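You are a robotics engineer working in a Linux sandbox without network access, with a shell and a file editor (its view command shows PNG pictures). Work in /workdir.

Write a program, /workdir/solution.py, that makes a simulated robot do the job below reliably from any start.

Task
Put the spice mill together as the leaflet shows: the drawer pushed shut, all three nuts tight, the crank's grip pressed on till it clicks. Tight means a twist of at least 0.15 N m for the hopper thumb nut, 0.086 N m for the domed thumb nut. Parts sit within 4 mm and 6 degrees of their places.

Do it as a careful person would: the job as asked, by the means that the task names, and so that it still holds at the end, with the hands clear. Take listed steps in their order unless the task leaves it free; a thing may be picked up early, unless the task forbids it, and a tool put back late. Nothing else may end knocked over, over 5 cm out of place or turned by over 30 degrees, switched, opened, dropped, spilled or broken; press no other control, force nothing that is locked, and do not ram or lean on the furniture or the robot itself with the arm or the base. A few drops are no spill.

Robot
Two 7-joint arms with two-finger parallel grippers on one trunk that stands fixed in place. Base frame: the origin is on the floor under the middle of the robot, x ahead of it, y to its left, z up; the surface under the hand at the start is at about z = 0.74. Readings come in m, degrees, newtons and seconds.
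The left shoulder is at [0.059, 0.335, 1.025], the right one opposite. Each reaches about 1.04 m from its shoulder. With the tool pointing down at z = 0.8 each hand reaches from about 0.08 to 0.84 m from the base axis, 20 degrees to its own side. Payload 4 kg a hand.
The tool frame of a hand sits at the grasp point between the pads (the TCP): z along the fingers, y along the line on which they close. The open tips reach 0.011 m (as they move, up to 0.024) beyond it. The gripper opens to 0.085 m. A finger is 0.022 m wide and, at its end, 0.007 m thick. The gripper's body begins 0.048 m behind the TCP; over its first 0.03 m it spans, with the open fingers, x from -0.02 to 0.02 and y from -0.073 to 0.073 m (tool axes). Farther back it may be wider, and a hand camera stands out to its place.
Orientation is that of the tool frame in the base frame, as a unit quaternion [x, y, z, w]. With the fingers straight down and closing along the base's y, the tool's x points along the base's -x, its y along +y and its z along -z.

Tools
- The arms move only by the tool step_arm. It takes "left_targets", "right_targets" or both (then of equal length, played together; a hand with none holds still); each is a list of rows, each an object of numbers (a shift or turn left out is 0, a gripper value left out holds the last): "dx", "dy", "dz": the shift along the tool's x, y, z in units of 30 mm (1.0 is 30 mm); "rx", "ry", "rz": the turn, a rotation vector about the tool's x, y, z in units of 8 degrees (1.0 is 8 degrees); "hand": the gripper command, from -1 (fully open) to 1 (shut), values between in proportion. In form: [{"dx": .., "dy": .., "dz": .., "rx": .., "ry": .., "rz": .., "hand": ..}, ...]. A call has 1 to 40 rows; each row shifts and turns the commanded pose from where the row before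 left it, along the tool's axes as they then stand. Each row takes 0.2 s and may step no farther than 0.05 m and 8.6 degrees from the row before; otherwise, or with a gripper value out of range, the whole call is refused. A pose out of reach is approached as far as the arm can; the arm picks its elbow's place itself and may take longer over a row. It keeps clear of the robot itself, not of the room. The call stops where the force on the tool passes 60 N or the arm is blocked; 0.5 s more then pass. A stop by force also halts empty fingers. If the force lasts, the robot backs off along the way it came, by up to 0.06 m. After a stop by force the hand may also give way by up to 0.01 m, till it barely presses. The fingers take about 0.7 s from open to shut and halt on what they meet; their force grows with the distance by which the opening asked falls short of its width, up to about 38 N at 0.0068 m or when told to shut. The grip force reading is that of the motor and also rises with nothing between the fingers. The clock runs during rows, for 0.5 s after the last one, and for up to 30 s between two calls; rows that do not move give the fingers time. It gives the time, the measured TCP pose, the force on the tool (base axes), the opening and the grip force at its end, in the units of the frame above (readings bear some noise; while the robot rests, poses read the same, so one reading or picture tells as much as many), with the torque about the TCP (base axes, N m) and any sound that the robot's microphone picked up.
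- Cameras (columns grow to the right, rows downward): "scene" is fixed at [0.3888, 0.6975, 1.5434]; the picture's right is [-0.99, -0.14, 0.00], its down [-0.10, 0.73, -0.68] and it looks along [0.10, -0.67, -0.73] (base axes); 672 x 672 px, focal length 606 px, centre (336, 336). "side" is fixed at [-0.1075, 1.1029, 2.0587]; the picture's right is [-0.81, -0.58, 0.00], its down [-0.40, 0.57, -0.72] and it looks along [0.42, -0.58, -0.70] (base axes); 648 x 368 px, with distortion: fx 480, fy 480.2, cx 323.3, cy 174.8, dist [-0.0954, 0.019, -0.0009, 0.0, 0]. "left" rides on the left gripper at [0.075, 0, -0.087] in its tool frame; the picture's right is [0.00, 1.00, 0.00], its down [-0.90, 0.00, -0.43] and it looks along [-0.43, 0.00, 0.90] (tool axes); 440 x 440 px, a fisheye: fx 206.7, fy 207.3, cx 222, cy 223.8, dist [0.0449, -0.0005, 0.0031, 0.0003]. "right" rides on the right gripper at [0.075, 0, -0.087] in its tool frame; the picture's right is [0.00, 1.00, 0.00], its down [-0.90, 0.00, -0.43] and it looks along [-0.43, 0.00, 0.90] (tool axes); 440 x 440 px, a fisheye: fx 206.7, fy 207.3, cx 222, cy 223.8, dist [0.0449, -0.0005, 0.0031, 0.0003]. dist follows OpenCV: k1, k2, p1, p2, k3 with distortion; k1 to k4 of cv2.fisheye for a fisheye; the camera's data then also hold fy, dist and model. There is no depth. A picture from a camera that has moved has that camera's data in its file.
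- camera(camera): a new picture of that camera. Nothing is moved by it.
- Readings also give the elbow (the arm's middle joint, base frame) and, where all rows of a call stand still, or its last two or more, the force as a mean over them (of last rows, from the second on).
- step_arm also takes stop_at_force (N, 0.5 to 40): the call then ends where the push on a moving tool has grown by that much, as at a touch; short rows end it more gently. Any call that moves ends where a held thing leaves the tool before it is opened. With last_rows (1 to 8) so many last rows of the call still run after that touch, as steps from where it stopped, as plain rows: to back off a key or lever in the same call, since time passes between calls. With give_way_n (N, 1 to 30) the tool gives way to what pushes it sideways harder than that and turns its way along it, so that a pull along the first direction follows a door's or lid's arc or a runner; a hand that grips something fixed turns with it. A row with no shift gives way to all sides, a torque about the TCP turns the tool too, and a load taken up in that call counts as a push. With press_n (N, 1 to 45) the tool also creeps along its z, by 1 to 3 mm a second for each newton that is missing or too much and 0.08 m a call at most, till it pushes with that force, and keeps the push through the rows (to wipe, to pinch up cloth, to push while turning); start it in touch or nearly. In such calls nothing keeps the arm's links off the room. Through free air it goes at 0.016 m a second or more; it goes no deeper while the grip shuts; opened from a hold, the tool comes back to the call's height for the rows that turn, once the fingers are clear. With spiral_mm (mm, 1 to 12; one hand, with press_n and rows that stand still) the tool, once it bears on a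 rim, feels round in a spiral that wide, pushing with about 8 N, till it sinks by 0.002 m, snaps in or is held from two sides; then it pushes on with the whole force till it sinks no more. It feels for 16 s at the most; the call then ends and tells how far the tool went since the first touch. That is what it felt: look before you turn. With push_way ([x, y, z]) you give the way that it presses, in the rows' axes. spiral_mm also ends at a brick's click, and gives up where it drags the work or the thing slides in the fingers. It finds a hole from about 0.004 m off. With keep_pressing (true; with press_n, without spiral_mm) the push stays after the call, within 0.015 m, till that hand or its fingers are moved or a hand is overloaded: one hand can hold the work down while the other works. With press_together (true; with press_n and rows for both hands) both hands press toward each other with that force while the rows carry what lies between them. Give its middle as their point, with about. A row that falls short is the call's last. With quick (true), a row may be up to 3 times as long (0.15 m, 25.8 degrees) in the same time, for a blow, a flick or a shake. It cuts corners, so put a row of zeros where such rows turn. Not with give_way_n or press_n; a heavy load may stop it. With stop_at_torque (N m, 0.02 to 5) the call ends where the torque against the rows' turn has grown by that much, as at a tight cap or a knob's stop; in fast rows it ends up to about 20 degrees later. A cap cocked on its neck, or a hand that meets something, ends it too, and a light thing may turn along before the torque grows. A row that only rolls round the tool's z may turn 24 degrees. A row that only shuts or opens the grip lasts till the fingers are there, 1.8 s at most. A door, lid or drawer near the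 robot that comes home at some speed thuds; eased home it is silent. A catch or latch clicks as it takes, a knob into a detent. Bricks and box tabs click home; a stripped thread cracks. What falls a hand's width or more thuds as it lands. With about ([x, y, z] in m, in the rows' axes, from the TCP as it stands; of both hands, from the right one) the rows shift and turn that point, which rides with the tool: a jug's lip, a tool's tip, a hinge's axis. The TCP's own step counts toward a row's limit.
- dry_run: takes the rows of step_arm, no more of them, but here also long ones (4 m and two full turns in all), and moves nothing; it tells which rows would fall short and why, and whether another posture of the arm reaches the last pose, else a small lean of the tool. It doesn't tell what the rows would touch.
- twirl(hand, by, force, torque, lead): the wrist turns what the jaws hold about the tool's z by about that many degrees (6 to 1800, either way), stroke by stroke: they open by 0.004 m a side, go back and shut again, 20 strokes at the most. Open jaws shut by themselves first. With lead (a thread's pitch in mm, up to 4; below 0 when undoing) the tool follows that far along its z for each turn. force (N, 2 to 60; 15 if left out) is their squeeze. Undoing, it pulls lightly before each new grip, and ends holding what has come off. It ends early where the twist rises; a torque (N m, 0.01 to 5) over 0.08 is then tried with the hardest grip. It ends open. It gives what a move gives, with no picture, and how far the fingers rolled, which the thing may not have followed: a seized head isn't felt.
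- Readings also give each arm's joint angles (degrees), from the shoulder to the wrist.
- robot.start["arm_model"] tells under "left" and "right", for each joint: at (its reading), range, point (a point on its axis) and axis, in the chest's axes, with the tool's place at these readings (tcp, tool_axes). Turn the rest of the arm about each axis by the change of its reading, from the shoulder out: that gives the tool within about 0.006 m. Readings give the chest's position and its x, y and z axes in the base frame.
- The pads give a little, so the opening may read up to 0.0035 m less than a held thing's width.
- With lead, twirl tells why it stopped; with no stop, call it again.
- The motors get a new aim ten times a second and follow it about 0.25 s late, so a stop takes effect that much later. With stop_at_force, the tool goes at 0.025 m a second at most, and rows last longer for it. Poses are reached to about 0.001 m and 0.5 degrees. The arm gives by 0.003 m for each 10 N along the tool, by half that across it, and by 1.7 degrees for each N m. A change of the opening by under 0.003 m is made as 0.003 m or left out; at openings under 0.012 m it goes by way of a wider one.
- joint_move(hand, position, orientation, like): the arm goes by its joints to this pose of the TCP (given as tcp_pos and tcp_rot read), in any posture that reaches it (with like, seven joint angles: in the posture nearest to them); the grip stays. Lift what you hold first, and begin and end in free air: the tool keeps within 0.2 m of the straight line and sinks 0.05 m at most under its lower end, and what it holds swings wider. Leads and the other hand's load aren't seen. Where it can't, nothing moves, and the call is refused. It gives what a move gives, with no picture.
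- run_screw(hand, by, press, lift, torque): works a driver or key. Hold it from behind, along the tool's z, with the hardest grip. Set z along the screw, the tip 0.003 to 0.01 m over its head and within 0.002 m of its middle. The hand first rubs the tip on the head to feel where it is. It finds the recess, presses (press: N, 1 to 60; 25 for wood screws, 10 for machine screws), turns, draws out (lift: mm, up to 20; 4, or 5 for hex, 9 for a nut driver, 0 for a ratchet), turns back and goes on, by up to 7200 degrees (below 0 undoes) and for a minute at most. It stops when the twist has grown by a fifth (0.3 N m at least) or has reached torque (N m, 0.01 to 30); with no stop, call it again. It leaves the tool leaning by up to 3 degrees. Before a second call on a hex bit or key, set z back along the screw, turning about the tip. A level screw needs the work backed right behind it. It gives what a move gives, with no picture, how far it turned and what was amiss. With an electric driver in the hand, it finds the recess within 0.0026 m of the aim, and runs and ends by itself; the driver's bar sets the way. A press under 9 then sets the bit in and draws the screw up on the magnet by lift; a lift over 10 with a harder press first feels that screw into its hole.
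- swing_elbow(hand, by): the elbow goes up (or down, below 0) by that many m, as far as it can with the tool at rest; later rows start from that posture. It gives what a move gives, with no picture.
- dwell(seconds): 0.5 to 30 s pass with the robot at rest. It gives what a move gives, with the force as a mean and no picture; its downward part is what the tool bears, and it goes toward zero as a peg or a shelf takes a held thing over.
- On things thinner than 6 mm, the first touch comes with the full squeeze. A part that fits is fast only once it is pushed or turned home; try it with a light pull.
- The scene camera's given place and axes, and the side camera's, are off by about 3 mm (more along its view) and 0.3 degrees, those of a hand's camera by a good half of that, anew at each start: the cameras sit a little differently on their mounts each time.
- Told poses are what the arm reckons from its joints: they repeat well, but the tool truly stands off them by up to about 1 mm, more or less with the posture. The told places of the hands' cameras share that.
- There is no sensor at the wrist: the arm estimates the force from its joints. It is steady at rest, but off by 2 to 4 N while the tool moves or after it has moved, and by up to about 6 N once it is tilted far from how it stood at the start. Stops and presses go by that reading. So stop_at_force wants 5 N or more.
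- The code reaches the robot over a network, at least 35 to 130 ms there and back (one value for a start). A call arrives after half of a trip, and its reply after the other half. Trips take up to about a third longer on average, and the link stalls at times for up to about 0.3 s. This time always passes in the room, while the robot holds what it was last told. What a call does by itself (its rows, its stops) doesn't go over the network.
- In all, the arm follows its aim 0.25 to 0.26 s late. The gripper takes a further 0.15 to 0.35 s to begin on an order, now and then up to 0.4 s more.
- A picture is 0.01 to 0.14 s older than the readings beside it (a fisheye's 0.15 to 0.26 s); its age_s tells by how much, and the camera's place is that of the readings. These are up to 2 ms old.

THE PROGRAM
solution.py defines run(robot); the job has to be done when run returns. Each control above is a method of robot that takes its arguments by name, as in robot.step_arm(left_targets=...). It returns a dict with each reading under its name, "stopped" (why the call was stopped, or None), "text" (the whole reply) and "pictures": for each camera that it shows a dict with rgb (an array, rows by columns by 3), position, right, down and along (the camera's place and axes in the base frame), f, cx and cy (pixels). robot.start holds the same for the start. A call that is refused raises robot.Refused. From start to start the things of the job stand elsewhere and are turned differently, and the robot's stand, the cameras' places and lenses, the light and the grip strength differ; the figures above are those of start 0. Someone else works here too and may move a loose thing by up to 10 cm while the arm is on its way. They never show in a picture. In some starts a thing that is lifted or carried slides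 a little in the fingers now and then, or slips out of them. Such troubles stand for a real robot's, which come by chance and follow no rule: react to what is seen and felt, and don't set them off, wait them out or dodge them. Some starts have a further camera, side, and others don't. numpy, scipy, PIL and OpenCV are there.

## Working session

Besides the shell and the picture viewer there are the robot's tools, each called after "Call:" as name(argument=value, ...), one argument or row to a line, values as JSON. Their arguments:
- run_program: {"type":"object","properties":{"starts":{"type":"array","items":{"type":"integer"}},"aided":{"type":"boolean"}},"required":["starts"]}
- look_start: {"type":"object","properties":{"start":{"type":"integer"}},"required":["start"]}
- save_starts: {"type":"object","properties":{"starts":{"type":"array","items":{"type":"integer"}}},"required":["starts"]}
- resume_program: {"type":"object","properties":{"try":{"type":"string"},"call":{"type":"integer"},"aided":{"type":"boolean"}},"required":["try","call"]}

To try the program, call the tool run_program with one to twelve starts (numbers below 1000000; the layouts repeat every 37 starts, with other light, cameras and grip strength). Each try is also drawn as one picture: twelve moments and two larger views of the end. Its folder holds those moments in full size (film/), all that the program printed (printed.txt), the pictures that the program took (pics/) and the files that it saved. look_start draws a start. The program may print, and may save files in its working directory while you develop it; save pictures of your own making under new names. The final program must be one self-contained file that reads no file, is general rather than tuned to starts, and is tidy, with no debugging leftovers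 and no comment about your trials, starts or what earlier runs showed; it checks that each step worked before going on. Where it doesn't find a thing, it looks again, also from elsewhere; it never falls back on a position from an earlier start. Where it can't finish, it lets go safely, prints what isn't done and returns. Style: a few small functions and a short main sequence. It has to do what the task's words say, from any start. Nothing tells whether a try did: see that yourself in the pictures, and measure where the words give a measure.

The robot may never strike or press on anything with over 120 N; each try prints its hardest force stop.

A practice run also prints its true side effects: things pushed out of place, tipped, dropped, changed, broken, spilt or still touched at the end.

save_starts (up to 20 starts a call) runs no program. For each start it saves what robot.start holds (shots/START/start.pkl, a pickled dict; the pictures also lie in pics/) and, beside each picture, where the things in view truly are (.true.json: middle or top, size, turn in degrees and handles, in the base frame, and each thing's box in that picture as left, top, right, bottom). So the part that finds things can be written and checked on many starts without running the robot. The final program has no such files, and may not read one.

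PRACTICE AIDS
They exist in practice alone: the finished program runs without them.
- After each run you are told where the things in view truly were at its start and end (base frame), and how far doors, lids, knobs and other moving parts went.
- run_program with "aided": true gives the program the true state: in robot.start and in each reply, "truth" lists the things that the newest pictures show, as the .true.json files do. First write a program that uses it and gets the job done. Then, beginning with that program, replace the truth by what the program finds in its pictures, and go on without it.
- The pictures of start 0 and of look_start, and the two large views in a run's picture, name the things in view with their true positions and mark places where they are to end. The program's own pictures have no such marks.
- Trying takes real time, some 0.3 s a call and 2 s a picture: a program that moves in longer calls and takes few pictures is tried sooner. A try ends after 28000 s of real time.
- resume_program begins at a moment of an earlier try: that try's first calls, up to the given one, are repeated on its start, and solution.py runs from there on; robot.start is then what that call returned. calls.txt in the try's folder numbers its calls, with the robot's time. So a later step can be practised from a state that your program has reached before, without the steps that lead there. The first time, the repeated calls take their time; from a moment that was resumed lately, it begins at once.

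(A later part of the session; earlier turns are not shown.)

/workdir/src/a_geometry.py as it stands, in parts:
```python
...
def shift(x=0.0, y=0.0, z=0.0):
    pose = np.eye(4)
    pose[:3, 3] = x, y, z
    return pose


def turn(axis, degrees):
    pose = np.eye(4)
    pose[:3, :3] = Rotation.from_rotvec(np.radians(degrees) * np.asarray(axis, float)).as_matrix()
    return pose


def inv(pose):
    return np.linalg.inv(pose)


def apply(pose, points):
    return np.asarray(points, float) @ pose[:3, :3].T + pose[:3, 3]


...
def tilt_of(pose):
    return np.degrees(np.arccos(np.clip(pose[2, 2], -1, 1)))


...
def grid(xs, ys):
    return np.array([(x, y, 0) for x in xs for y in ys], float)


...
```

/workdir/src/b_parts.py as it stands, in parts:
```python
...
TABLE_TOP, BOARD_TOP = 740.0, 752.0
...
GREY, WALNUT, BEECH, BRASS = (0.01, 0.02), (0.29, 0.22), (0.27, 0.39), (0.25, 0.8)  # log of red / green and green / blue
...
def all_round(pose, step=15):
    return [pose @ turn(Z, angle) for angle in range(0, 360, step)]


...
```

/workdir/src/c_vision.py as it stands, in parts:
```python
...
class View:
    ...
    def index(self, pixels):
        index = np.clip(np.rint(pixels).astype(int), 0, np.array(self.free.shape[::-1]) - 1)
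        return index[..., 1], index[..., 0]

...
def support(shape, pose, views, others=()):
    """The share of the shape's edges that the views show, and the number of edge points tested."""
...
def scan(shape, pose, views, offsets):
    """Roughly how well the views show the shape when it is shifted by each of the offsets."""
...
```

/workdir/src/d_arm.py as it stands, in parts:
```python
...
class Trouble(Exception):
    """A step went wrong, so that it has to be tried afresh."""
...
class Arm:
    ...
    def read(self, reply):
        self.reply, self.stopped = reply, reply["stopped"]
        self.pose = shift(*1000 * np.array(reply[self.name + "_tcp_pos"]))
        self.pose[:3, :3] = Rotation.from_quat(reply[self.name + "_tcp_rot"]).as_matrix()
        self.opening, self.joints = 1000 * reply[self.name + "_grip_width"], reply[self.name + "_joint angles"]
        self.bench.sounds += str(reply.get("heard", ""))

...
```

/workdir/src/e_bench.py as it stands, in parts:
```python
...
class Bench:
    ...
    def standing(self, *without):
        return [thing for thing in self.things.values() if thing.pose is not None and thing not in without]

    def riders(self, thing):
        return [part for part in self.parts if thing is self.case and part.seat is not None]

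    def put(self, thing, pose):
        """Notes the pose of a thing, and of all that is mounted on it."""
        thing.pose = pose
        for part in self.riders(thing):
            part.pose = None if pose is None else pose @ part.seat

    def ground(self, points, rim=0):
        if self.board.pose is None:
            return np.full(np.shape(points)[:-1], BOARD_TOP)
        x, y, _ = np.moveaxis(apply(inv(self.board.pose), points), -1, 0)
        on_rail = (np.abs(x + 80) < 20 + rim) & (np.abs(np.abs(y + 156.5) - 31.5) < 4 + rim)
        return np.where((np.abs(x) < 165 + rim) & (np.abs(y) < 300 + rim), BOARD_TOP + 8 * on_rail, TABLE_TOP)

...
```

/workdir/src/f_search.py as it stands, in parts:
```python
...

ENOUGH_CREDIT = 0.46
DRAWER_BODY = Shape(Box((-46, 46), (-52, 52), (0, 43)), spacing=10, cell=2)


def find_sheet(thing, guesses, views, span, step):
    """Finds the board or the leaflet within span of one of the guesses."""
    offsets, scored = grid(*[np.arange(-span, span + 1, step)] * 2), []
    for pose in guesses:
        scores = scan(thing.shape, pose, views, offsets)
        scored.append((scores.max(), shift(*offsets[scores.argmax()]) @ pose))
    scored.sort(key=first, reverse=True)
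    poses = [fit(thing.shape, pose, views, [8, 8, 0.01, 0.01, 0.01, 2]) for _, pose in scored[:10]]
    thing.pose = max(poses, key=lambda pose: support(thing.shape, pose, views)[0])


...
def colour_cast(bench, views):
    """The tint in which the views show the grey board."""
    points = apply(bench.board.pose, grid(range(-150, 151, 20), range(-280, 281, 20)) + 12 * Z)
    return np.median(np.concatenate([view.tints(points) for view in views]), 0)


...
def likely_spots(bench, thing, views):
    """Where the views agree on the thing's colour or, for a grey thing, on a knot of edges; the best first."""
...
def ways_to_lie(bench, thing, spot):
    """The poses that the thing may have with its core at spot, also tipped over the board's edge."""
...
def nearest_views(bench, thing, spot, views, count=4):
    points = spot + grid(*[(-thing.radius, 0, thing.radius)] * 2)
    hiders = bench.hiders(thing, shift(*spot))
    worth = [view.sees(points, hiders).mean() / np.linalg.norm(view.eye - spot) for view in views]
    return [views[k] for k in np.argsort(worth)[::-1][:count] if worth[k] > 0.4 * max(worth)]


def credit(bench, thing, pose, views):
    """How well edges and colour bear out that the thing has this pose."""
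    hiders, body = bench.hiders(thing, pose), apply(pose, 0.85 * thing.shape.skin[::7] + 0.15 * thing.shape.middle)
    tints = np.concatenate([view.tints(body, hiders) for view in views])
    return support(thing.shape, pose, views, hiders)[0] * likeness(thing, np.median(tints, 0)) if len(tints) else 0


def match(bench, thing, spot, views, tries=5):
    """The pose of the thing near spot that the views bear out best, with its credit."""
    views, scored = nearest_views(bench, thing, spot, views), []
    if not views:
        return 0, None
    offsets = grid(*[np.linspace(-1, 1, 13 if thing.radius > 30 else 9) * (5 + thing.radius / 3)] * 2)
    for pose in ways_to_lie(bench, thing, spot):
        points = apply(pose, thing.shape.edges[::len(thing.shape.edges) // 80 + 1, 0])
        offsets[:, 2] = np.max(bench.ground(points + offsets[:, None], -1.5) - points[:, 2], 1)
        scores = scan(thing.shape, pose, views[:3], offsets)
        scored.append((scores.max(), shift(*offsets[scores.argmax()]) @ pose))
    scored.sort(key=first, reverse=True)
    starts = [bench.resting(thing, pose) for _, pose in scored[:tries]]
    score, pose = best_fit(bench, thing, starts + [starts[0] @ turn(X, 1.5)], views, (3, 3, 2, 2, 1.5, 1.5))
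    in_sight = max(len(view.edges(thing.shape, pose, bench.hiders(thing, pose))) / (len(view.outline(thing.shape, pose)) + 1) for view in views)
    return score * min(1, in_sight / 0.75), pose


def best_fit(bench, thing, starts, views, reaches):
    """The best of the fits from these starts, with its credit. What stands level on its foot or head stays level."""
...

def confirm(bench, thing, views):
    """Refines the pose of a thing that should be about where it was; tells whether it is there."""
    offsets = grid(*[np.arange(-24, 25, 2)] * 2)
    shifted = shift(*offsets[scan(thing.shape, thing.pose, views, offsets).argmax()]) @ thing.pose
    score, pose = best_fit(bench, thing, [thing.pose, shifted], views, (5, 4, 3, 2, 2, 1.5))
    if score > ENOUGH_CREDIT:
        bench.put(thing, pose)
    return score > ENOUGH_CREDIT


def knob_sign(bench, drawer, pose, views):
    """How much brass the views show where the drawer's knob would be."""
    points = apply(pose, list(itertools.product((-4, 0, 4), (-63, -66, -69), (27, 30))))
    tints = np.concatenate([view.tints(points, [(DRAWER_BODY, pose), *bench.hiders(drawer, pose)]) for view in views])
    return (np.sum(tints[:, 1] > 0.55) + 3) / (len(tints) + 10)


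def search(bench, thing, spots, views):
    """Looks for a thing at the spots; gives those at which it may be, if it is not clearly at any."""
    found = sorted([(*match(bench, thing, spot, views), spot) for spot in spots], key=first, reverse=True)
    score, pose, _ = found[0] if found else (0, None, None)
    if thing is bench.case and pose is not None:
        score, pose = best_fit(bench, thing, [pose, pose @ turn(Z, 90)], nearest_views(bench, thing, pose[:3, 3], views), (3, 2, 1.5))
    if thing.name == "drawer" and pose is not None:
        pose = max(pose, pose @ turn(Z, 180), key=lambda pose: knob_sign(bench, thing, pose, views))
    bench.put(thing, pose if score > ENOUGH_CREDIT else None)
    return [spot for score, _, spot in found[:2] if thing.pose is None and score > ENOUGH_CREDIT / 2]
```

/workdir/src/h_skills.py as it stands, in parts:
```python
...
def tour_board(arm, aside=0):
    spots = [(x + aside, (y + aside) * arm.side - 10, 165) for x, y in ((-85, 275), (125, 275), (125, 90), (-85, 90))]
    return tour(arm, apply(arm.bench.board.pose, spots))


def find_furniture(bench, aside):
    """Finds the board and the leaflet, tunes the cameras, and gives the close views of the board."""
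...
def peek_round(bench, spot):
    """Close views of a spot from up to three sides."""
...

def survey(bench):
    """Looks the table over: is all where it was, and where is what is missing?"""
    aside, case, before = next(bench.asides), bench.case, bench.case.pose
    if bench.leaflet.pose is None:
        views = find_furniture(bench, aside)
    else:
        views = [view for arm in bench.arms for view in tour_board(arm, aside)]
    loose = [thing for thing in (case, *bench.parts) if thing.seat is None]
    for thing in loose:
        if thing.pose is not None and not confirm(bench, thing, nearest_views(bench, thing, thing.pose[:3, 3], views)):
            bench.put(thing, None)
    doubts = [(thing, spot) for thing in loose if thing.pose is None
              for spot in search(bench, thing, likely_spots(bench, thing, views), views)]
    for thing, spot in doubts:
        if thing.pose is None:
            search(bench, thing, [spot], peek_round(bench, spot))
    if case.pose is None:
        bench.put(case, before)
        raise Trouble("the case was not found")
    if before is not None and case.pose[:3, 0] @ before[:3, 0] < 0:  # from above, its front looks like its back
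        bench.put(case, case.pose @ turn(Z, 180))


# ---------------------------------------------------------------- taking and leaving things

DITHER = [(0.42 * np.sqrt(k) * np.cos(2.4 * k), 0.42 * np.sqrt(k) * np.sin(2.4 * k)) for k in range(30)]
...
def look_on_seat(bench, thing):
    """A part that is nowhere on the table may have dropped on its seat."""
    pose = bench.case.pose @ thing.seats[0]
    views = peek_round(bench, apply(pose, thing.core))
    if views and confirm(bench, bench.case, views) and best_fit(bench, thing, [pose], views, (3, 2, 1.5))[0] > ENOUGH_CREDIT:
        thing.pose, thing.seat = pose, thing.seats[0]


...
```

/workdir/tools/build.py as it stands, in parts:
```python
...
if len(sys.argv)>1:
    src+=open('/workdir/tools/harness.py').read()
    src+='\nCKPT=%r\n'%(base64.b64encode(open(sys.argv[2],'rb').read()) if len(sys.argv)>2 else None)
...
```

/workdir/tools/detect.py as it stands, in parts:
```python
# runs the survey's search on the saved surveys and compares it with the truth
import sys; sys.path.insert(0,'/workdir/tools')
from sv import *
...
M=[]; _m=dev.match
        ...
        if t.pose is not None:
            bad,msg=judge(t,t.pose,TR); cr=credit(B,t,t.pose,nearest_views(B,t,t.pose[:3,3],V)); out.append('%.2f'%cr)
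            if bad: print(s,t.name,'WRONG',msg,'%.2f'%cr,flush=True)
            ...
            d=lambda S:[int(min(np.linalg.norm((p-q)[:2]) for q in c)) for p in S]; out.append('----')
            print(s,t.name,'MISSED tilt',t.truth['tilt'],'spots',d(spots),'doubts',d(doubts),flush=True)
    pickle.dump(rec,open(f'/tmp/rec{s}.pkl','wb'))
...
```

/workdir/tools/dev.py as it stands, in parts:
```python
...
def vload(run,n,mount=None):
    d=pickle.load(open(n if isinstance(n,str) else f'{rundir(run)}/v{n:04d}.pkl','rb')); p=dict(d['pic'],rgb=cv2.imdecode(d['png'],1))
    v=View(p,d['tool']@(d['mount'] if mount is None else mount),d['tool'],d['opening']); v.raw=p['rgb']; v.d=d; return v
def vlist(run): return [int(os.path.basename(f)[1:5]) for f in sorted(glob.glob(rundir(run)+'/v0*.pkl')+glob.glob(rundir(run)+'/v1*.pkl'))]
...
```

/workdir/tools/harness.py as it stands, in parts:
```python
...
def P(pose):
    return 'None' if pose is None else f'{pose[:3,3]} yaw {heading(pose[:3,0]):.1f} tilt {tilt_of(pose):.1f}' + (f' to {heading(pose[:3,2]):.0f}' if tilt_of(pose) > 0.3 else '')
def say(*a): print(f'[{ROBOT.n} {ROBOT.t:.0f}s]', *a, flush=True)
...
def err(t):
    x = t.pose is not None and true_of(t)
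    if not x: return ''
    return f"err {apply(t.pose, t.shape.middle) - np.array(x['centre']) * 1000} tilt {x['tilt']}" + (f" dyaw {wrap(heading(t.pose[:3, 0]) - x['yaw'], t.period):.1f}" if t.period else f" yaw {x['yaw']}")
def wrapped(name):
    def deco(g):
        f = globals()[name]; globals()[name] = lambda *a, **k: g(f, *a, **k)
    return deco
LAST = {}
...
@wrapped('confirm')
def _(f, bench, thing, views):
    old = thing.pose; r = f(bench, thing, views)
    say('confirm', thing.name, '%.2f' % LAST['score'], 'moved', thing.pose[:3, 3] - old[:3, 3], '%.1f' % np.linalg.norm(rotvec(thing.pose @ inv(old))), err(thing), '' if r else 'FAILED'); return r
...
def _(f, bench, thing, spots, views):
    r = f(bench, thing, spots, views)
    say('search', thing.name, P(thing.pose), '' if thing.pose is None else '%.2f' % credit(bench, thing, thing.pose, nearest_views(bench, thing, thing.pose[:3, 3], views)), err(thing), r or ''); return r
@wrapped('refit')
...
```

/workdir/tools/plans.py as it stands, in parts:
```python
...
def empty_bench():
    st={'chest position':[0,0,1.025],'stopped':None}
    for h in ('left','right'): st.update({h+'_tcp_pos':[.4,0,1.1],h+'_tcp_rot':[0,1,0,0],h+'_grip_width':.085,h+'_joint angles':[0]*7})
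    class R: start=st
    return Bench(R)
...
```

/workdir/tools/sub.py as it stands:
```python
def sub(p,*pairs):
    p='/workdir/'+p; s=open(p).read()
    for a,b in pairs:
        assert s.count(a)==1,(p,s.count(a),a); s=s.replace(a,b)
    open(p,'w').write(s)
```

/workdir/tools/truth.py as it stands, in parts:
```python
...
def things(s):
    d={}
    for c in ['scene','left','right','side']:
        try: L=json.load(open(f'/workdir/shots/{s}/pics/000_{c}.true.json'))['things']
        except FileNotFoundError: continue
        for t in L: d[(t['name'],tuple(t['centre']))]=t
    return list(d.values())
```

View /tmp/a.png

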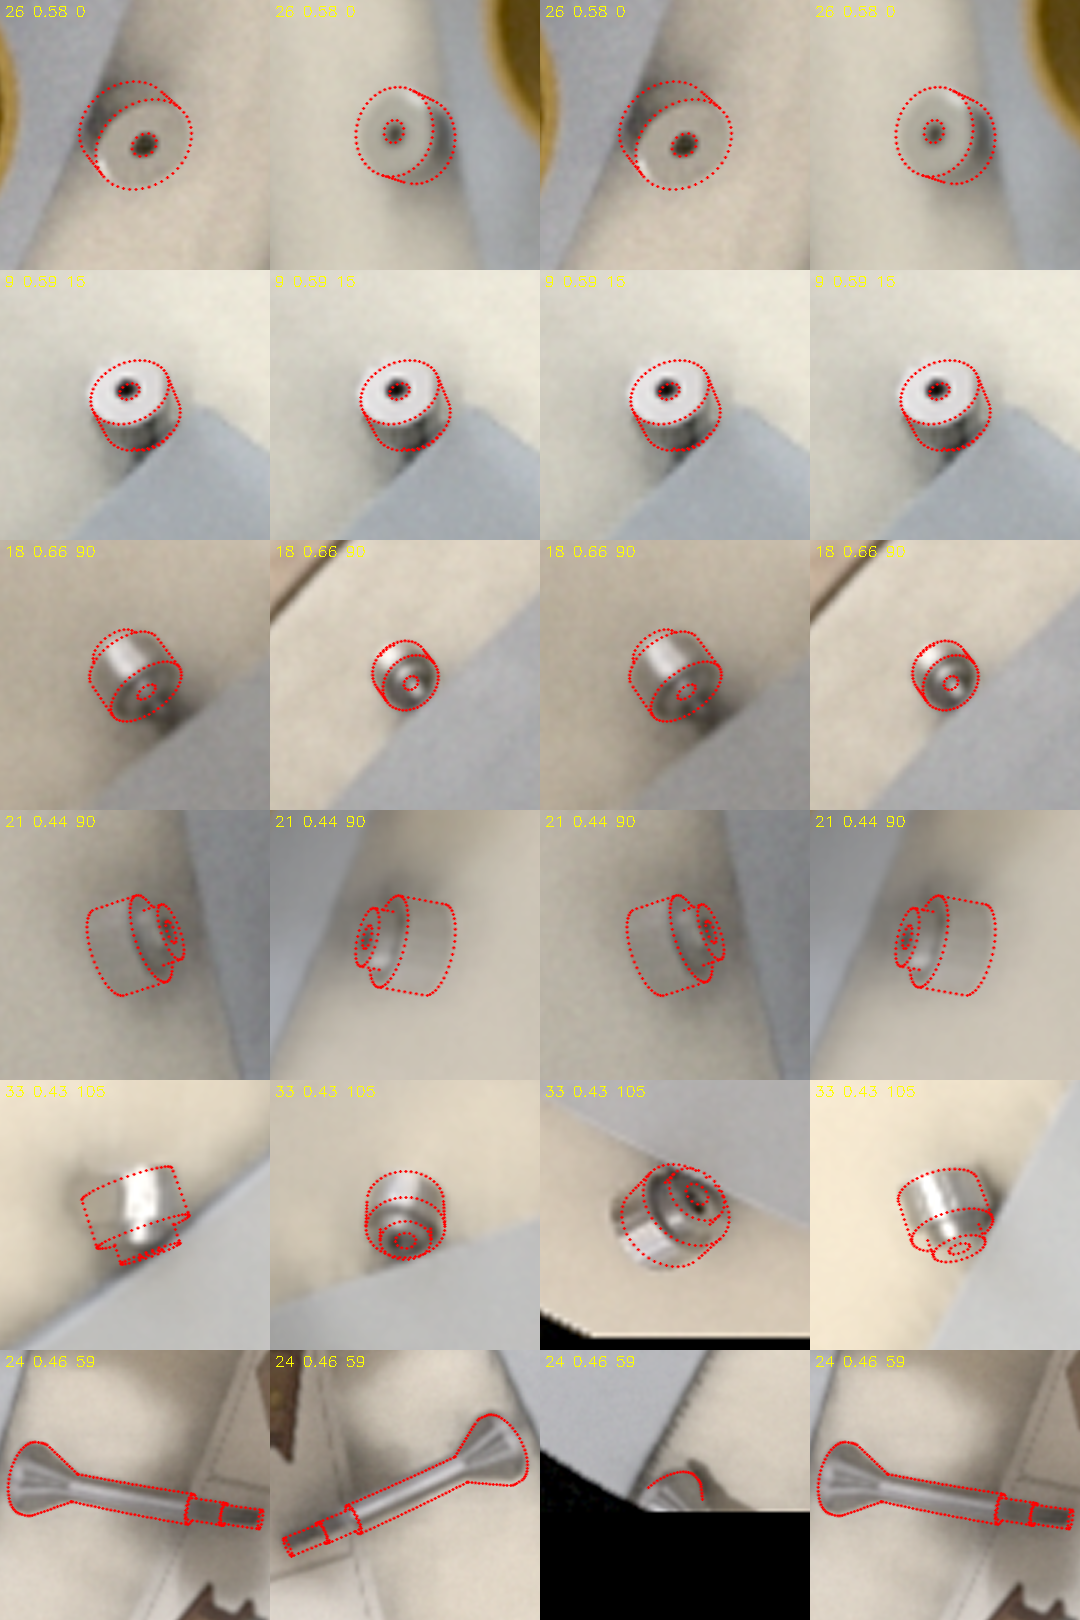

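```bash
cd /workdir && pkill -f detect.py; PYTHONPATH=tools python3 - <<'E'
from sub import sub
import re
s=open('src/f_search.py').read()
a=s.index('def confirm('); b=s.index('def knob_sign(')
s=s[:a]+'''def confirm(bench, thing, views, needed=None):
    """Refines the pose of a thing that should be about where it was; tells whether it is there."""
    offsets = grid(*[np.arange(-24, 25, 2)] * 2)
    shifted = shift(*offsets[scan(thing.shape, thing.pose, views, offsets).argmax()]) @ thing.pose
    score, pose = best_fit(bench, thing, [thing.pose, shifted], views, (5, 4, 3, 2, 2, 1.5))
    if score > (needed or enough(thing)):
        bench.put(thing, pose)
    return thing.pose is pose


'''+s[b:]
a=s.index('def search(')
s=s[:a]+'''def adopt(bench, thing, score, pose, views):
    """Notes a match if it is good enough, after settling which way round the thing stands."""
    if score > enough(thing) and thing is bench.case:
        _, pose = best_fit(bench, thing, [pose, pose @ turn(Z, 90)], nearest_views(bench, thing, pose[:3, 3], views), (3, 2, 1.5))
    if score > enough(thing) and thing.name == "drawer":
        pose = max(pose, pose @ turn(Z, 180), key=lambda pose: knob_sign(bench, thing, pose, views))
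    bench.put(thing, pose if score > enough(thing) else None)


def search(bench, thing, spots, views):
    """Looks for a thing at the spots; gives the poses that call for a closer look, if it is not plainly at any."""
    found = sorted([match(bench, thing, spot, views) for spot in spots], key=first, reverse=True)
    score, pose = found[0] if found else (0, None)
    adopt(bench, thing, score, pose, views)
    if thing is bench.case or (score > PLAIN and (thing.radius > 12 or tilt_of(pose) < 1 and bench.ground(pose[:3, 3], -25) > TABLE_TOP)):
        return []
    return [pose for other, pose in found[:3] if other > max(0.25, score - 0.12)]
'''
open('src/f_search.py','w').write(s)
sub('src/f_search.py',
("ENOUGH_CREDIT = 0.46\n","PLAIN = 0.6  # a match with this much credit leaves no doubt\n"),
("def find_sheet(thing, guesses, views, span, step):",'''def enough(thing):
    """The credit that a match needs; steel stands out less than wood and brass."""
    return 0.38 if thing.tint is GREY else 0.46


def find_sheet(thing, guesses, views, span, step):'''),
("""    thing.pose = max(poses, key=lambda pose: support(thing.shape, pose, views)[0])
""","""    score, pose = max(((support(thing.shape, pose, views)[0], pose) for pose in poses), key=first)
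    if score < 0.2:
        raise Trouble(f"the {thing.name} was not found")
    thing.pose = pose
"""),
("""    return [views[k] for k in np.argsort(worth)[::-1][:count] if worth[k] > 0.4 * max(worth)]""",
 """    return [views[k] for k in np.argsort(worth)[::-1][:count] if worth[k] > 0.3 * max(worth)]"""),
("""    offsets = grid(*[np.linspace(-1, 1, 13 if thing.radius > 30 else 9) * (5 + thing.radius / 3)] * 2)
    for pose in ways_to_lie(bench, thing, spot):
""","""    narrow = grid(*[np.linspace(-1, 1, 13 if thing.radius > 30 else 9) * (5 + thing.radius / 3)] * 2)
    for pose in ways_to_lie(bench, thing, spot):
        offsets = narrow if thing.period or tilt_of(pose) > 1 else grid(*[np.arange(-24, 25, 2)] * 2)
"""))
sub('src/h_skills.py',
(open('src/h_skills.py').read().split('def survey(bench):')[1].split('\n\n\n')[0],'''
    """Looks the table over: is all where it was, and where is what is missing?"""
    aside, case = next(bench.asides), bench.case
    if bench.leaflet.pose is None:
        views = find_furniture(bench, aside)
    else:
        views = [view for arm in bench.arms for view in tour_board(arm, aside)]
    before = {thing: thing.pose for thing in (case, *bench.parts) if thing.seat is None}
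    for thing, pose in before.items():
        if pose is not None and not confirm(bench, thing, nearest_views(bench, thing, pose[:3, 3], views), PLAIN):
            bench.put(thing, None)
    doubts = {}
    for thing, pose in before.items():
        if thing.pose is None:
            spots = [*likely_spots(bench, thing, views), *([] if pose is None else [apply(pose, thing.core)])]
            doubts[thing] = search(bench, thing, spots, views)
        if case.pose is None:
            bench.put(case, before[case])
            raise Trouble("the case was not found")
        if thing is case and pose is not None:  # from above, its sides look much alike
            bench.put(case, max(all_round(case.pose, 90), key=lambda turned: turned[:3, 0] @ pose[:3, 0]))
    for thing, poses in doubts.items():
        if poses:
            look_closer(bench, thing, poses, views)'''),
("def survey(bench):",'''def look_closer(bench, thing, poses, views):
    """Decides from close views at which of the poses, if any, the thing is."""
    found = []
    for pose in poses:
        thing.pose, spot = pose, apply(pose, thing.core)
        views = views + peek_round(bench, spot)
        found.append(match(bench, thing, spot, views, 12))
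        if found[-1][0] > PLAIN:
            break
    adopt(bench, thing, *max(found, key=first), views)


def survey(bench):'''),
("best_fit(bench, thing, [pose], views, (3, 2, 1.5))[0] > ENOUGH_CREDIT","best_fit(bench, thing, [pose], views, (3, 2, 1.5))[0] > 0.46"))
sub('tools/harness.py',
("def _(f, bench, thing, views):\n    old = thing.pose; r = f(bench, thing, views)","def _(f, bench, thing, views, *a):\n    old = thing.pose; r = f(bench, thing, views, *a)"),
("err(thing), r or ''); return r","err(thing), [p[:3, 3] for p in r] or ''); return r\n@wrapped('adopt')\ndef _(f, bench, thing, score, pose, views):\n    f(bench, thing, score, pose, views); LAST['adopt'] = score\n@wrapped('look_closer')\ndef _(f, bench, thing, poses, views):\n    f(bench, thing, poses, views); say('closer', thing.name, P(thing.pose), '%.2f' % LAST['adopt'], err(thing))\n@wrapped('find_sheet')\ndef _(f, thing, guesses, views, *a):\n    f(thing, guesses, views, *a); say('sheet', thing.name, P(thing.pose), '%.2f' % support(thing.shape, thing.pose, views)[0])"),
("'' if thing.pose is None else '%.2f' % credit(bench, thing, thing.pose, nearest_views(bench, thing, thing.pose[:3, 3], views))","'%.2f' % LAST['adopt']"))
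sub('tools/detect.py',("'doubts',d(doubts)","'doubts',d([p[:3,3] for p in doubts])"),("out.append('%.2f'%cr)","out.append('%.2f'%cr+'?'*len(doubts))"))
E
grep -n ENOUGH src/*.py; grep -n "STEP\|TROUBLE" runs/028_start2/log.txt | cut -c1-150 | tail -22
export OMP_NUM_THREADS=1; (python3 tools/detect.py "[3,9,18,24]" > /tmp/d1 2>&1 &) ; python3 tools/detect.py "[26,21,33,4]"; cat /tmp/d1
```

```text
1:[0 0s] STEP stand the case in reach
26:[98 160s] STEP slide the drawer in
43:[126 200s] STEP push the drawer shut
49:[142 223s] STEP set the grinding ring in
83:[206 293s] STEP set the spindle in
105:[252 353s] STEP set the hopper on
121:[280 390s] STEP tighten the first hopper nut
157:[360 666s] STEP tighten the second hopper nut
173:[400 895s] STEP set the crank on
190:[451 966s] TROUBLE the crank slipped out of the fingers ['fit_crank', 'mount', 'fetch', 'pick', 'rise', 'line', 'follow', 'check_load']
205:[523 1061s] TROUBLE the crank slipped out of the fingers ['fit_crank', 'mount', 'lower', 'go', 'follow', 'check_load']
244:[669 1261s] TROUBLE the crank slipped out of the fingers ['fit_crank', 'mount', 'lower', 'go', 'follow', 'check_load']
275:[780 1419s] STEP tighten the domed nut
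293:[842 1707s] STEP press the grip on
302:[867 1749s] TROUBLE the grip slipped out of the fingers ['fit_grip', 'mount', 'fetch', 'set_aside', 'put_down', 'go', 'follow', 'check_load']
339:[992 1911s] STEP see that the drawer is still shut
26 credits 0.65 (0.23 0.07) 0.67 0.76 0.69 0.75? 0.70 0.67 0.62 0.67?? 0.68?? 115s
21 credits 0.68 (0.63 0.05) 0.59 0.80 0.80 0.76 0.65 0.74 0.69 0.64? 0.65? 122s
33 second nut WRONG err [0. 5. 4.] tilt 105/90 0.43
33 credits 0.58 (0.78 0.23) 0.67 0.73 0.66 0.65 0.62 0.72 0.71 0.55? 0.43??? 118s
4 credits 0.62 (0.85 0.06) 0.71 0.72 0.72 0.67? 0.65 0.43?? 0.71 0.77? 0.77? 109s
3 grip WRONG err [-0.  2. -0.] tilt 79/90 0.67
3 credits 0.60 (0.67 0.03) 0.65 0.64 0.67 0.67? 0.67 0.75 0.41? 0.76?? 0.65? 115s
9 grip WRONG err [ 1. -0.  0.] tilt 78/90 0.63
9 credits 0.65 (0.74 0.03) 0.66 0.58 0.63 0.74 0.65 0.77 0.76 0.65?? 0.59? 114s
18 first nut WRONG err [-1. -4.  0.] tilt 90/90 0.59
18 credits 0.67 (0.81 0.05) 0.69 0.69 0.80 0.75 0.71 0.78 0.55? 0.59?? 0.62 117s
24 spindle WRONG err [-1.  2.  7.] tilt 59/70 0.46
```

```bash
cd /workdir && PYTHONPATH=tools python3 - <<'E'
from sub import sub
sub('src/h_skills.py',("""    found = []
    for pose in poses:
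        thing.pose, spot = pose, apply(pose, thing.core)
        views = views + peek_round(bench, spot)
""","""    found, taken = [(0, None)], np.array([apply(other.pose, other.core) for other in bench.standing(thing)])
    for pose in poses:
        thing.pose, spot = pose, apply(pose, thing.core)
        if np.linalg.norm(taken - spot, axis=1).min() < 12:
            continue
        views = views + peek_round(bench, spot)
"""))
E
cat > /tmp/k.py <<'E'
import sys; sys.path.insert(0,'/workdir/tools')
from detect import *
run='028_start2'
for lo,hi in ((451,523),(867,940)):
    ns=[n for n in vlist(run) if lo<n<hi][:8]; V=[vload(run,n) for n in ns]; B=empty_bench(); poses=V[0].d['poses']
    print(ns,[round(v.eye[2]) for v in V])
    for k,p in poses.items(): B.things[k].pose=p
    for t in B.parts:
        if t.pose is not None and np.hypot(*(t.pose-B.case.pose)[:2,3])<85: t.seat=inv(B.case.pose)@t.pose
    c=colour_cast(B,V)
    for v in V: v.tint-=c
    old=B.case.pose; print([t.name for t in B.riders(B.case)],'confirm',best_fit(B,B.case,[old],nearest_views(B,B.case,old[:3,3],V),(3,2,1.5))[0])
    for d in (30,45,60,90):
        B.put(B.case,old@shift(d)); ok=confirm(B,B.case,nearest_views(B,B.case,B.case.pose[:3,3],V)); print(d,ok,(B.case.pose-old)[:3,3].round(),end='; ')
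    B.put(B.case,None); spots=likely_spots(B,B.case,V); print('spots',[(s-old[:3,3])[:2].round() for s in spots])
    search(B,B.case,spots,V); print(P(B.case.pose),'old',P(old),[round(m[0],2) for m in M]); M.clear()
E
OMP_NUM_THREADS=1 python3 /tmp/k.py
```

```text
[462, 466, 470, 474, 483, 487, 491, 495] [1044, 1043, 1043, 1043, 1038, 1038, 1039, 1039]
['drawer', 'hopper', 'ring', 'spindle', 'first nut', 'second nut'] confirm 0.7040691557663711
30 True [-1. -1.  0.]; 45 False [  0. -45.  -0.]; 60 False [  1. -60.  -0.]; 90 False [  1. -90.  -0.]; spots [array([ 5., -7.]), array([-221.,  288.]), array([-216., -472.]), array([  56., -358.])]
[499.92 113.46 752.  ] yaw 0.6 tilt 0.0 old [501.04 113.25 752.  ] yaw -89.4 tilt 0.0 [np.float64(0.54), np.float64(0.08), np.float64(0.04), np.float64(0.03)]
[878, 882, 886, 890, 899, 903, 907, 911] [1053, 1053, 1053, 1053, 1049, 1049, 1049, 1048]
['drawer', 'hopper', 'domed nut', 'crank', 'ring', 'spindle', 'first nut', 'second nut'] confirm 0.7033858262705998
30 True [-0. -1.  0.]; 45 False [  0. -45.   0.]; 60 False [  1. -60.   0.]; 90 False [  1. -90.   0.]; spots [array([-220.,  290.]), array([  2., -16.]), array([-215., -474.]), array([  65., -376.])]
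[499.43 113.93 752.  ] yaw 0.7 tilt 0.0 old [500.03 114.54 752.  ] yaw -89.4 tilt 0.0 [np.float64(0.08), np.float64(0.57), np.float64(0.04), np.float64(0.03)]
```

```bash
cd /workdir && ./b full
```

```text
1953 lines
```

Call:
run_program(
  starts=[74,76,77,82,90,91,95,98,100,103,105,107],
  aided=true,
)

```text
start 74: the program ran to its end; ended at 1544 s after 929 calls; force stops 0; side effects: none; picture: runs/038_start74/film.png
truly, at the start (base frame, m): mill case middle [0.664, 0.124, 0.794], turned 76.0 degrees; mill drawer middle [0.685, 0.33, 0.774], turned -3.0 degrees; grinding ring middle [0.624, 0.007, 0.76], turned 91.0 degrees; mill spindle middle [0.6, 0.378, 0.795], turned 96.0 degrees; hopper middle [0.63, -0.166, 0.779], turned -96.0 degrees; mill crank middle [0.457, -0.038, 0.77], turned -96.0 degrees; hopper thumb nut middle [0.367, 0.11, 0.751], turned -96.0 degrees; hopper thumb nut middle [0.406, 0.167, 0.76], turned -137.0 degrees; domed thumb nut middle [0.492, 0.161, 0.762], turned -119.0 degrees; crank grip middle [0.529, -0.124, 0.765], turned 111.0 degrees; grey work board middle [0.553, 0.12, 0.75], turned -96.0 degrees
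truly, at the end (base frame, m): mill case middle [0.555, 0.119, 0.794], turned 144.0 degrees; mill drawer middle [0.587, 0.165, 0.782], turned 144.0 degrees; grinding ring middle [0.624, 0.007, 0.76], turned 91.0 degrees; mill spindle middle [0.6, 0.378, 0.795], turned 96.0 degrees; hopper middle [0.63, -0.166, 0.779], turned -96.0 degrees; mill crank middle [0.457, -0.038, 0.77], turned -96.0 degrees; hopper thumb nut middle [0.367, 0.11, 0.751], turned -96.0 degrees; hopper thumb nut middle [0.406, 0.167, 0.76], turned -137.0 degrees; domed thumb nut middle [0.54, -0.028, 0.762], turned -139.0 degrees; crank grip middle [0.531, -0.124, 0.764], turned 76.0 degrees; impeller middle [0.529, -0.695, 0.758], turned -90.0 degrees

start 76: the program ran to its end; ended at 897 s after 606 calls; force stops 0; side effects: none; picture: runs/038_start76/film.png
truly, at the start (base frame, m): mill case middle [0.578, 0.143, 0.794], turned -90.0 degrees; mill drawer middle [0.402, 0.262, 0.774], turned -39.0 degrees; grinding ring middle [0.605, 0.023, 0.76], turned -108.0 degrees; mill spindle middle [0.753, 0.208, 0.775], turned -163.0 degrees; hopper middle [0.611, -0.089, 0.779], turned -8.0 degrees; mill crank middle [0.464, -0.024, 0.77], turned -90.0 degrees; hopper thumb nut middle [0.576, 0.264, 0.76], turned 4.0 degrees; hopper thumb nut middle [0.405, -0.147, 0.76], turned -83.0 degrees; domed thumb nut middle [0.473, -0.255, 0.75], turned -168.0 degrees; crank grip middle [0.56, -0.259, 0.753], turned 102.0 degrees; grey work board middle [0.543, 0.143, 0.75], turned -90.0 degrees
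truly, at the end (base frame, m): mill case middle [0.528, 0.142, 0.794], turned -120.0 degrees; mill drawer middle [0.479, 0.17, 0.782], turned -121.0 degrees; grinding ring middle [0.605, 0.023, 0.76], turned -108.0 degrees; mill spindle middle [0.753, 0.208, 0.775], turned -163.0 degrees; hopper middle [0.611, -0.089, 0.779], turned -8.0 degrees; mill crank middle [0.464, -0.024, 0.77], turned -90.0 degrees; hopper thumb nut middle [0.576, 0.264, 0.76], turned 4.0 degrees; hopper thumb nut middle [0.405, -0.147, 0.76], turned -83.0 degrees; domed thumb nut middle [0.473, -0.255, 0.75], turned -168.0 degrees; crank grip middle [0.56, -0.259, 0.753], turned 102.0 degrees; impeller middle [0.529, -0.695, 0.758], turned -90.0 degrees

start 77: the program ran to its end; ended at 1645 s after 638 calls; force stops 0; side effects: none; picture: runs/038_start77/film.png
truly, at the start (base frame, m): mill case middle [0.514, -0.007, 0.794], turned -22.0 degrees; mill drawer middle [0.466, 0.163, 0.774], turned -102.0 degrees; grinding ring middle [0.781, 0.219, 0.754], turned 158.0 degrees; mill spindle middle [0.688, 0.036, 0.795], turned -145.0 degrees; hopper middle [0.746, -0.092, 0.779], turned -102.0 degrees; mill crank middle [0.512, -0.179, 0.77], turned -91.0 degrees; hopper thumb nut middle [0.43, -0.179, 0.76], turned -97.0 degrees; hopper thumb nut middle [0.782, -0.228, 0.748], turned 108.0 degrees; domed thumb nut middle [0.563, -0.372, 0.75], turned 18.0 degrees; crank grip middle [0.43, -0.13, 0.765], turned -169.0 degrees; grey work board middle [0.594, -0.014, 0.75], turned -91.0 degrees
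truly, at the end (base frame, m): mill case middle [0.567, 0.022, 0.794], turned -79.0 degrees; mill drawer middle [0.552, 0.019, 0.782], turned -79.0 degrees; grinding ring middle [0.567, 0.022, 0.826], turned 52.0 degrees; mill spindle middle [0.567, 0.023, 0.861], turned 157.0 degrees; hopper middle [0.568, 0.022, 0.845], turned -33.0 degrees; mill crank middle [0.579, 0.063, 0.89], turned 73.0 degrees; hopper thumb nut middle [0.632, -0.022, 0.831], turned -93.0 degrees; hopper thumb nut middle [0.502, 0.065, 0.831], turned 144.0 degrees; domed thumb nut middle [0.567, 0.023, 0.902], turned -28.0 degrees; crank grip middle [0.592, 0.104, 0.904], turned 178.0 degrees

start 82: the program ran to its end; ended at 2314 s after 1052 calls; force stops 0; side effects: none; picture: runs/038_start82/film.png
truly, at the start (base frame, m): mill case middle [0.557, 0.076, 0.794], turned -89.0 degrees; mill drawer middle [0.512, 0.35, 0.774], turned 69.0 degrees; grinding ring middle [0.54, 0.237, 0.76], turned -162.0 degrees; mill spindle middle [0.735, 0.11, 0.748], turned 85.0 degrees; hopper middle [0.489, -0.259, 0.773], turned -173.0 degrees; mill crank middle [0.446, -0.093, 0.77], turned -89.0 degrees; hopper thumb nut middle [0.39, 0.125, 0.76], turned 57.0 degrees; hopper thumb nut middle [0.363, -0.167, 0.76], turned 131.0 degrees; domed thumb nut middle [0.689, -0.168, 0.762], turned 110.0 degrees; crank grip middle [0.454, 0.038, 0.765], turned -27.0 degrees; grey work board middle [0.522, 0.075, 0.75], turned -89.0 degrees
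truly, at the end (base frame, m): mill case middle [0.616, -0.003, 0.794], turned -134.0 degrees; mill drawer middle [0.606, 0.007, 0.782], turned -134.0 degrees; grinding ring middle [0.616, -0.003, 0.826], turned 179.0 degrees; mill spindle middle [0.616, -0.004, 0.861], turned -2.0 degrees; hopper middle [0.617, -0.003, 0.845], turned -89.0 degrees; mill crank middle [0.62, -0.046, 0.89], turned -85.0 degrees; hopper thumb nut middle [0.618, -0.081, 0.831], turned -7.0 degrees; hopper thumb nut middle [0.614, 0.075, 0.831], turned 156.0 degrees; domed thumb nut middle [0.616, -0.004, 0.903], turned 24.0 degrees; crank grip middle [0.623, -0.089, 0.903], turned 68.0 degrees; impeller middle [0.529, -0.695, 0.758], turned -90.0 degrees

start 90: the program ran to its end; ended at 1700 s after 954 calls; force stops 0; side effects: none; picture: runs/038_start90/film.png
truly, at the start (base frame, m): mill case middle [0.735, 0.135, 0.794], turned -84.0 degrees; mill drawer middle [0.606, 0.328, 0.774], turned 118.0 degrees; grinding ring middle [0.785, -0.069, 0.748], turned -21.0 degrees; mill spindle middle [0.5, 0.177, 0.795], turned 69.0 degrees; hopper middle [0.687, -0.24, 0.779], turned 70.0 degrees; mill crank middle [0.51, -0.104, 0.77], turned -97.0 degrees; hopper thumb nut middle [0.412, 0.098, 0.751], turned -114.0 degrees; hopper thumb nut middle [0.455, -0.034, 0.76], turned -69.0 degrees; domed thumb nut middle [0.456, -0.246, 0.75], turned 91.0 degrees; crank grip middle [0.514, -0.271, 0.752], turned -151.0 degrees; grey work board middle [0.61, 0.052, 0.75], turned -97.0 degrees
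truly, at the end (base frame, m): mill case middle [0.595, 0.054, 0.794], turned 157.0 degrees; mill drawer middle [0.617, 0.107, 0.782], turned 157.0 degrees; grinding ring middle [0.785, -0.069, 0.748], turned -21.0 degrees; mill spindle middle [0.5, 0.177, 0.795], turned 69.0 degrees; hopper middle [0.687, -0.24, 0.779], turned 70.0 degrees; mill crank middle [0.51, -0.104, 0.77], turned -97.0 degrees; hopper thumb nut middle [0.412, 0.098, 0.751], turned -114.0 degrees; hopper thumb nut middle [0.455, -0.034, 0.76], turned -69.0 degrees; domed thumb nut middle [0.456, -0.246, 0.75], turned 91.0 degrees; crank grip middle [0.514, -0.271, 0.752], turned -151.0 degrees

start 91: the program ran to its end; ended at 1133 s after 696 calls; force stops 0; side effects: none; picture: runs/038_start91/film.png
truly, at the start (base frame, m): mill case middle [0.71, 0.13, 0.794], turned 89.0 degrees; mill drawer middle [0.608, 0.353, 0.774], turned 143.0 degrees; grinding ring middle [0.736, 0.373, 0.76], turned 45.0 degrees; mill spindle middle [0.586, 0.057, 0.795], turned 78.0 degrees; hopper middle [0.75, -0.16, 0.779], turned 105.0 degrees; mill crank middle [0.548, -0.085, 0.77], turned -90.0 degrees; hopper thumb nut middle [0.494, -0.31, 0.748], turned 145.0 degrees; hopper thumb nut middle [0.54, 0.094, 0.76], turned -71.0 degrees; domed thumb nut middle [0.614, -0.142, 0.762], turned -149.0 degrees; crank grip middle [0.48, -0.074, 0.765], turned 115.0 degrees; grey work board middle [0.628, 0.082, 0.75], turned -90.0 degrees
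truly, at the end (base frame, m): mill case middle [0.538, 0.097, 0.794], turned 105.0 degrees; mill drawer middle [0.594, 0.113, 0.782], turned 106.0 degrees; grinding ring middle [0.736, 0.373, 0.76], turned 45.0 degrees; mill spindle middle [0.629, -0.01, 0.795], turned 74.0 degrees; hopper middle [0.75, -0.16, 0.779], turned 105.0 degrees; mill crank middle [0.548, -0.085, 0.77], turned -90.0 degrees; hopper thumb nut middle [0.479, -0.249, 0.748], turned 146.0 degrees; hopper thumb nut middle [0.503, 0.213, 0.76], turned -65.0 degrees; domed thumb nut middle [0.614, -0.142, 0.762], turned -149.0 degrees; crank grip middle [0.478, -0.075, 0.764], turned 151.0 degrees

start 95: the program ran to its end; ended at 1586 s after 644 calls; force stops 0; side effects: none; picture: runs/038_start95/film.png
truly, at the start (base frame, m): mill case middle [0.591, 0.188, 0.794], turned -93.0 degrees; mill drawer middle [0.455, 0.328, 0.774], turned -91.0 degrees; grinding ring middle [0.577, 0.473, 0.76], turned 124.0 degrees; mill spindle middle [0.713, 0.156, 0.795], turned 110.0 degrees; hopper middle [0.637, -0.004, 0.779], turned -93.0 degrees; mill crank middle [0.468, 0.026, 0.77], turned -93.0 degrees; hopper thumb nut middle [0.728, -0.038, 0.751], turned -88.0 degrees; hopper thumb nut middle [0.546, -0.124, 0.748], turned -124.0 degrees; domed thumb nut middle [0.444, 0.124, 0.762], turned -96.0 degrees; crank grip middle [0.409, -0.065, 0.765], turned 178.0 degrees; grey work board middle [0.556, 0.19, 0.75], turned -93.0 degrees
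truly, at the end (base frame, m): mill case middle [0.499, 0.15, 0.794], turned -99.0 degrees; mill drawer middle [0.485, 0.152, 0.782], turned -99.0 degrees; grinding ring middle [0.499, 0.151, 0.826], turned 89.0 degrees; mill spindle middle [0.5, 0.15, 0.861], turned 124.0 degrees; hopper middle [0.5, 0.15, 0.845], turned -54.0 degrees; mill crank middle [0.528, 0.117, 0.889], turned -49.0 degrees; hopper thumb nut middle [0.453, 0.213, 0.831], turned 63.0 degrees; hopper thumb nut middle [0.546, 0.087, 0.831], turned -96.0 degrees; domed thumb nut middle [0.501, 0.149, 0.903], turned -178.0 degrees; crank grip middle [0.556, 0.085, 0.903], turned -12.0 degrees; impeller middle [0.529, -0.645, 0.758], turned -90.0 degrees; grey work board middle [0.556, 0.19, 0.75], turned -93.0 degrees; impeller thumb nut middle [0.629, -0.59, 0.754], turned -90.0 degrees

start 98: the program ran to its end; ended at 1711 s after 695 calls; force stops 0; side effects: none; picture: runs/038_start98/film.png
truly, at the start (base frame, m): mill case middle [0.455, 0.056, 0.794], turned -180.0 degrees; mill drawer middle [0.495, 0.226, 0.774], turned 97.0 degrees; grinding ring middle [0.625, 0.192, 0.754], turned -7.0 degrees; mill spindle middle [0.671, 0.007, 0.767], turned 100.0 degrees; hopper middle [0.574, -0.153, 0.779], turned -90.0 degrees; mill crank middle [0.385, -0.144, 0.77], turned -86.0 degrees; hopper thumb nut middle [0.289, 0.107, 0.76], turned -8.0 degrees; hopper thumb nut middle [0.401, -0.061, 0.76], turned -5.0 degrees; domed thumb nut middle [0.256, -0.093, 0.751], turned -2.0 degrees; crank grip middle [0.403, -0.367, 0.753], turned -39.0 degrees; leaflet middle [0.779, -0.086, 0.873], turned -96.0 degrees; grey work board middle [0.453, 0.029, 0.75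], turned -86.0 degrees
truly, at the end (base frame, m): mill case middle [0.453, 0.05, 0.794], turned 180.0 degrees; mill drawer middle [0.453, 0.064, 0.782], turned 180.0 degrees; grinding ring middle [0.453, 0.049, 0.826], turned -98.0 degrees; mill spindle middle [0.454, 0.05, 0.861], turned -138.0 degrees; hopper middle [0.453, 0.05, 0.845], turned -135.0 degrees; mill crank middle [0.482, 0.081, 0.89], turned 48.0 degrees; hopper thumb nut middle [0.509, 0.105, 0.831], turned -43.0 degrees; hopper thumb nut middle [0.398, -0.005, 0.831], turned 4.0 degrees; domed thumb nut middle [0.454, 0.05, 0.902], turned 114.0 degrees; crank grip middle [0.511, 0.113, 0.904], turned -58.0 degrees

start 100: the program ran to its end; ended at 1750 s after 717 calls; force stops 0; side effects: none; picture: runs/038_start100/film.png
truly, at the start (base frame, m): mill case middle [0.685, 0.118, 0.794], turned 153.0 degrees; mill drawer middle [0.687, 0.389, 0.774], turned 146.0 degrees; grinding ring middle [0.527, 0.063, 0.76], turned 11.0 degrees; mill spindle middle [0.553, 0.122, 0.795], turned -85.0 degrees; hopper middle [0.671, -0.078, 0.779], turned -90.0 degrees; mill crank middle [0.501, -0.054, 0.77], turned -90.0 degrees; hopper thumb nut middle [0.759, -0.081, 0.748], turned 133.0 degrees; hopper thumb nut middle [0.42, -0.008, 0.76], turned 21.0 degrees; domed thumb nut middle [0.434, -0.129, 0.762], turned 161.0 degrees; crank grip middle [0.59, -0.183, 0.765], turned 11.0 degrees; grey work board middle [0.582, 0.112, 0.75], turned -90.0 degrees
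truly, at the end (base frame, m): mill case middle [0.508, 0.127, 0.794], turned -108.0 degrees; mill drawer middle [0.494, 0.131, 0.782], turned -108.0 degrees; grinding ring middle [0.507, 0.127, 0.826], turned -10.0 degrees; mill spindle middle [0.508, 0.126, 0.861], turned -64.0 degrees; hopper middle [0.508, 0.127, 0.845], turned -63.0 degrees; mill crank middle [0.531, 0.091, 0.89], turned -58.0 degrees; hopper thumb nut middle [0.543, 0.057, 0.831], turned 170.0 degrees; hopper thumb nut middle [0.472, 0.196, 0.831], turned 27.0 degrees; domed thumb nut middle [0.508, 0.126, 0.902], turned 113.0 degrees; crank grip middle [0.554, 0.054, 0.904], turned -177.0 degrees

start 103: the program ran to its end; ended at 1586 s after 666 calls; force stops 0; side effects: none; picture: runs/038_start103/film.png
truly, at the start (base frame, m): mill case middle [0.407, 0.019, 0.794], turned 5.0 degrees; mill drawer middle [0.391, 0.226, 0.774], turned 146.0 degrees; grinding ring middle [0.662, 0.136, 0.754], turned -59.0 degrees; mill spindle middle [0.531, 0.249, 0.795], turned -179.0 degrees; hopper middle [0.625, -0.207, 0.779], turned -84.0 degrees; mill crank middle [0.401, -0.145, 0.77], turned -89.0 degrees; hopper thumb nut middle [0.373, -0.329, 0.748], turned 25.0 degrees; hopper thumb nut middle [0.343, -0.31, 0.748], turned -76.0 degrees; domed thumb nut middle [0.471, -0.125, 0.762], turned 116.0 degrees; crank grip middle [0.451, -0.329, 0.753], turned 58.0 degrees; grey work board middle [0.48, 0.023, 0.75], turned -89.0 degrees
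truly, at the end (base frame, m): mill case middle [0.399, 0.038, 0.794], turned 74.0 degrees; mill drawer middle [0.412, 0.034, 0.782], turned 74.0 degrees; grinding ring middle [0.398, 0.038, 0.826], turned -106.0 degrees; mill spindle middle [0.399, 0.037, 0.861], turned 115.0 degrees; hopper middle [0.399, 0.038, 0.845], turned -61.0 degrees; mill crank middle [0.42, 0.001, 0.89], turned -59.0 degrees; hopper thumb nut middle [0.361, 0.106, 0.831], turned 74.0 degrees; hopper thumb nut middle [0.437, -0.03, 0.831], turned -151.0 degrees; domed thumb nut middle [0.399, 0.037, 0.902], turned 56.0 degrees; crank grip middle [0.442, -0.036, 0.904], turned -73.0 degrees

start 105: the program ran to its end; ended at 1874 s after 1037 calls; force stops 0; side effects: sm knob on the floor; picture: runs/038_start105/film.png
truly, at the start (base frame, m): mill case middle [0.5, 0.218, 0.794], turned 82.0 degrees; mill drawer middle [0.465, 0.401, 0.774], turned 100.0 degrees; grinding ring middle [0.6, 0.429, 0.76], turned -10.0 degrees; mill spindle middle [0.691, 0.299, 0.795], turned 128.0 degrees; hopper middle [0.676, 0.01, 0.779], turned -91.0 degrees; mill crank middle [0.504, 0.067, 0.77], turned -91.0 degrees; hopper thumb nut middle [0.44, -0.016, 0.76], turned 8.0 degrees; hopper thumb nut middle [0.631, 0.187, 0.76], turned 86.0 degrees; domed thumb nut middle [0.551, -0.091, 0.751], turned -29.0 degrees; crank grip middle [0.425, -0.083, 0.752], turned -85.0 degrees; grey work board middle [0.587, 0.233, 0.75], turned -91.0 degrees
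truly, at the end (base frame, m): mill case middle [0.675, 0.044, 0.794], turned -56.0 degrees; mill drawer middle [0.428, -0.108, 0.774], turned -146.0 degrees; grinding ring middle [0.583, 0.35, 0.76], turned -6.0 degrees; mill spindle middle [0.682, 0.226, 0.795], turned 131.0 degrees; hopper middle [0.53, 0.013, 0.784], turned 114.0 degrees; mill crank middle [0.487, -0.015, 0.762], turned -148.0 degrees; hopper thumb nut middle [0.407, -0.04, 0.751], turned -90.0 degrees; hopper thumb nut middle [0.639, 0.138, 0.76], turned 136.0 degrees; domed thumb nut middle [0.447, -0.018, 0.764], turned 8.0 degrees; crank grip middle [0.701, 0.423, 0.018], turned -121.0 degrees; impeller middle [0.579, -0.595, 0.758], turned -90.0 degrees

start 107: the program ran to its end; ended at 1859 s after 812 calls; force stops 0; side effects: none; picture: runs/038_start107/film.png
truly, at the start (base frame, m): mill case middle [0.545, 0.139, 0.794], turned -91.0 degrees; mill drawer middle [0.609, 0.442, 0.774], turned 20.0 degrees; grinding ring middle [0.623, 0.315, 0.76], turned 104.0 degrees; mill spindle middle [0.776, 0.286, 0.769], turned 138.0 degrees; hopper middle [0.48, -0.179, 0.776], turned -78.0 degrees; mill crank middle [0.489, -0.017, 0.77], turned -88.0 degrees; hopper thumb nut middle [0.7, 0.125, 0.76], turned 94.0 degrees; hopper thumb nut middle [0.593, -0.159, 0.751], turned 149.0 degrees; domed thumb nut middle [0.703, -0.085, 0.762], turned -16.0 degrees; crank grip middle [0.356, 0.031, 0.758], turned -59.0 degrees; grey work board middle [0.562, 0.153, 0.75], turned -88.0 degrees
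truly, at the end (base frame, m): mill case middle [0.472, 0.157, 0.794], turned -103.0 degrees; mill drawer middle [0.458, 0.16, 0.782], turned -103.0 degrees; grinding ring middle [0.471, 0.159, 0.826], turned 76.0 degrees; mill spindle middle [0.473, 0.157, 0.862], turned -58.0 degrees; hopper middle [0.473, 0.157, 0.845], turned -58.0 degrees; mill crank middle [0.499, 0.123, 0.889], turned -51.0 degrees; hopper thumb nut middle [0.513, 0.091, 0.831], turned 53.0 degrees; hopper thumb nut middle [0.43, 0.224, 0.831], turned -27.0 degrees; domed thumb nut middle [0.473, 0.156, 0.903], turned -67.0 degrees; crank grip middle [0.527, 0.089, 0.902], turned 169.0 degrees; impeller middle [0.529, -0.645, 0.758], turned -90.0 degrees; impeller thumb nut middle [0.629, -0.59, 0.754], turned -90.0 degrees
```

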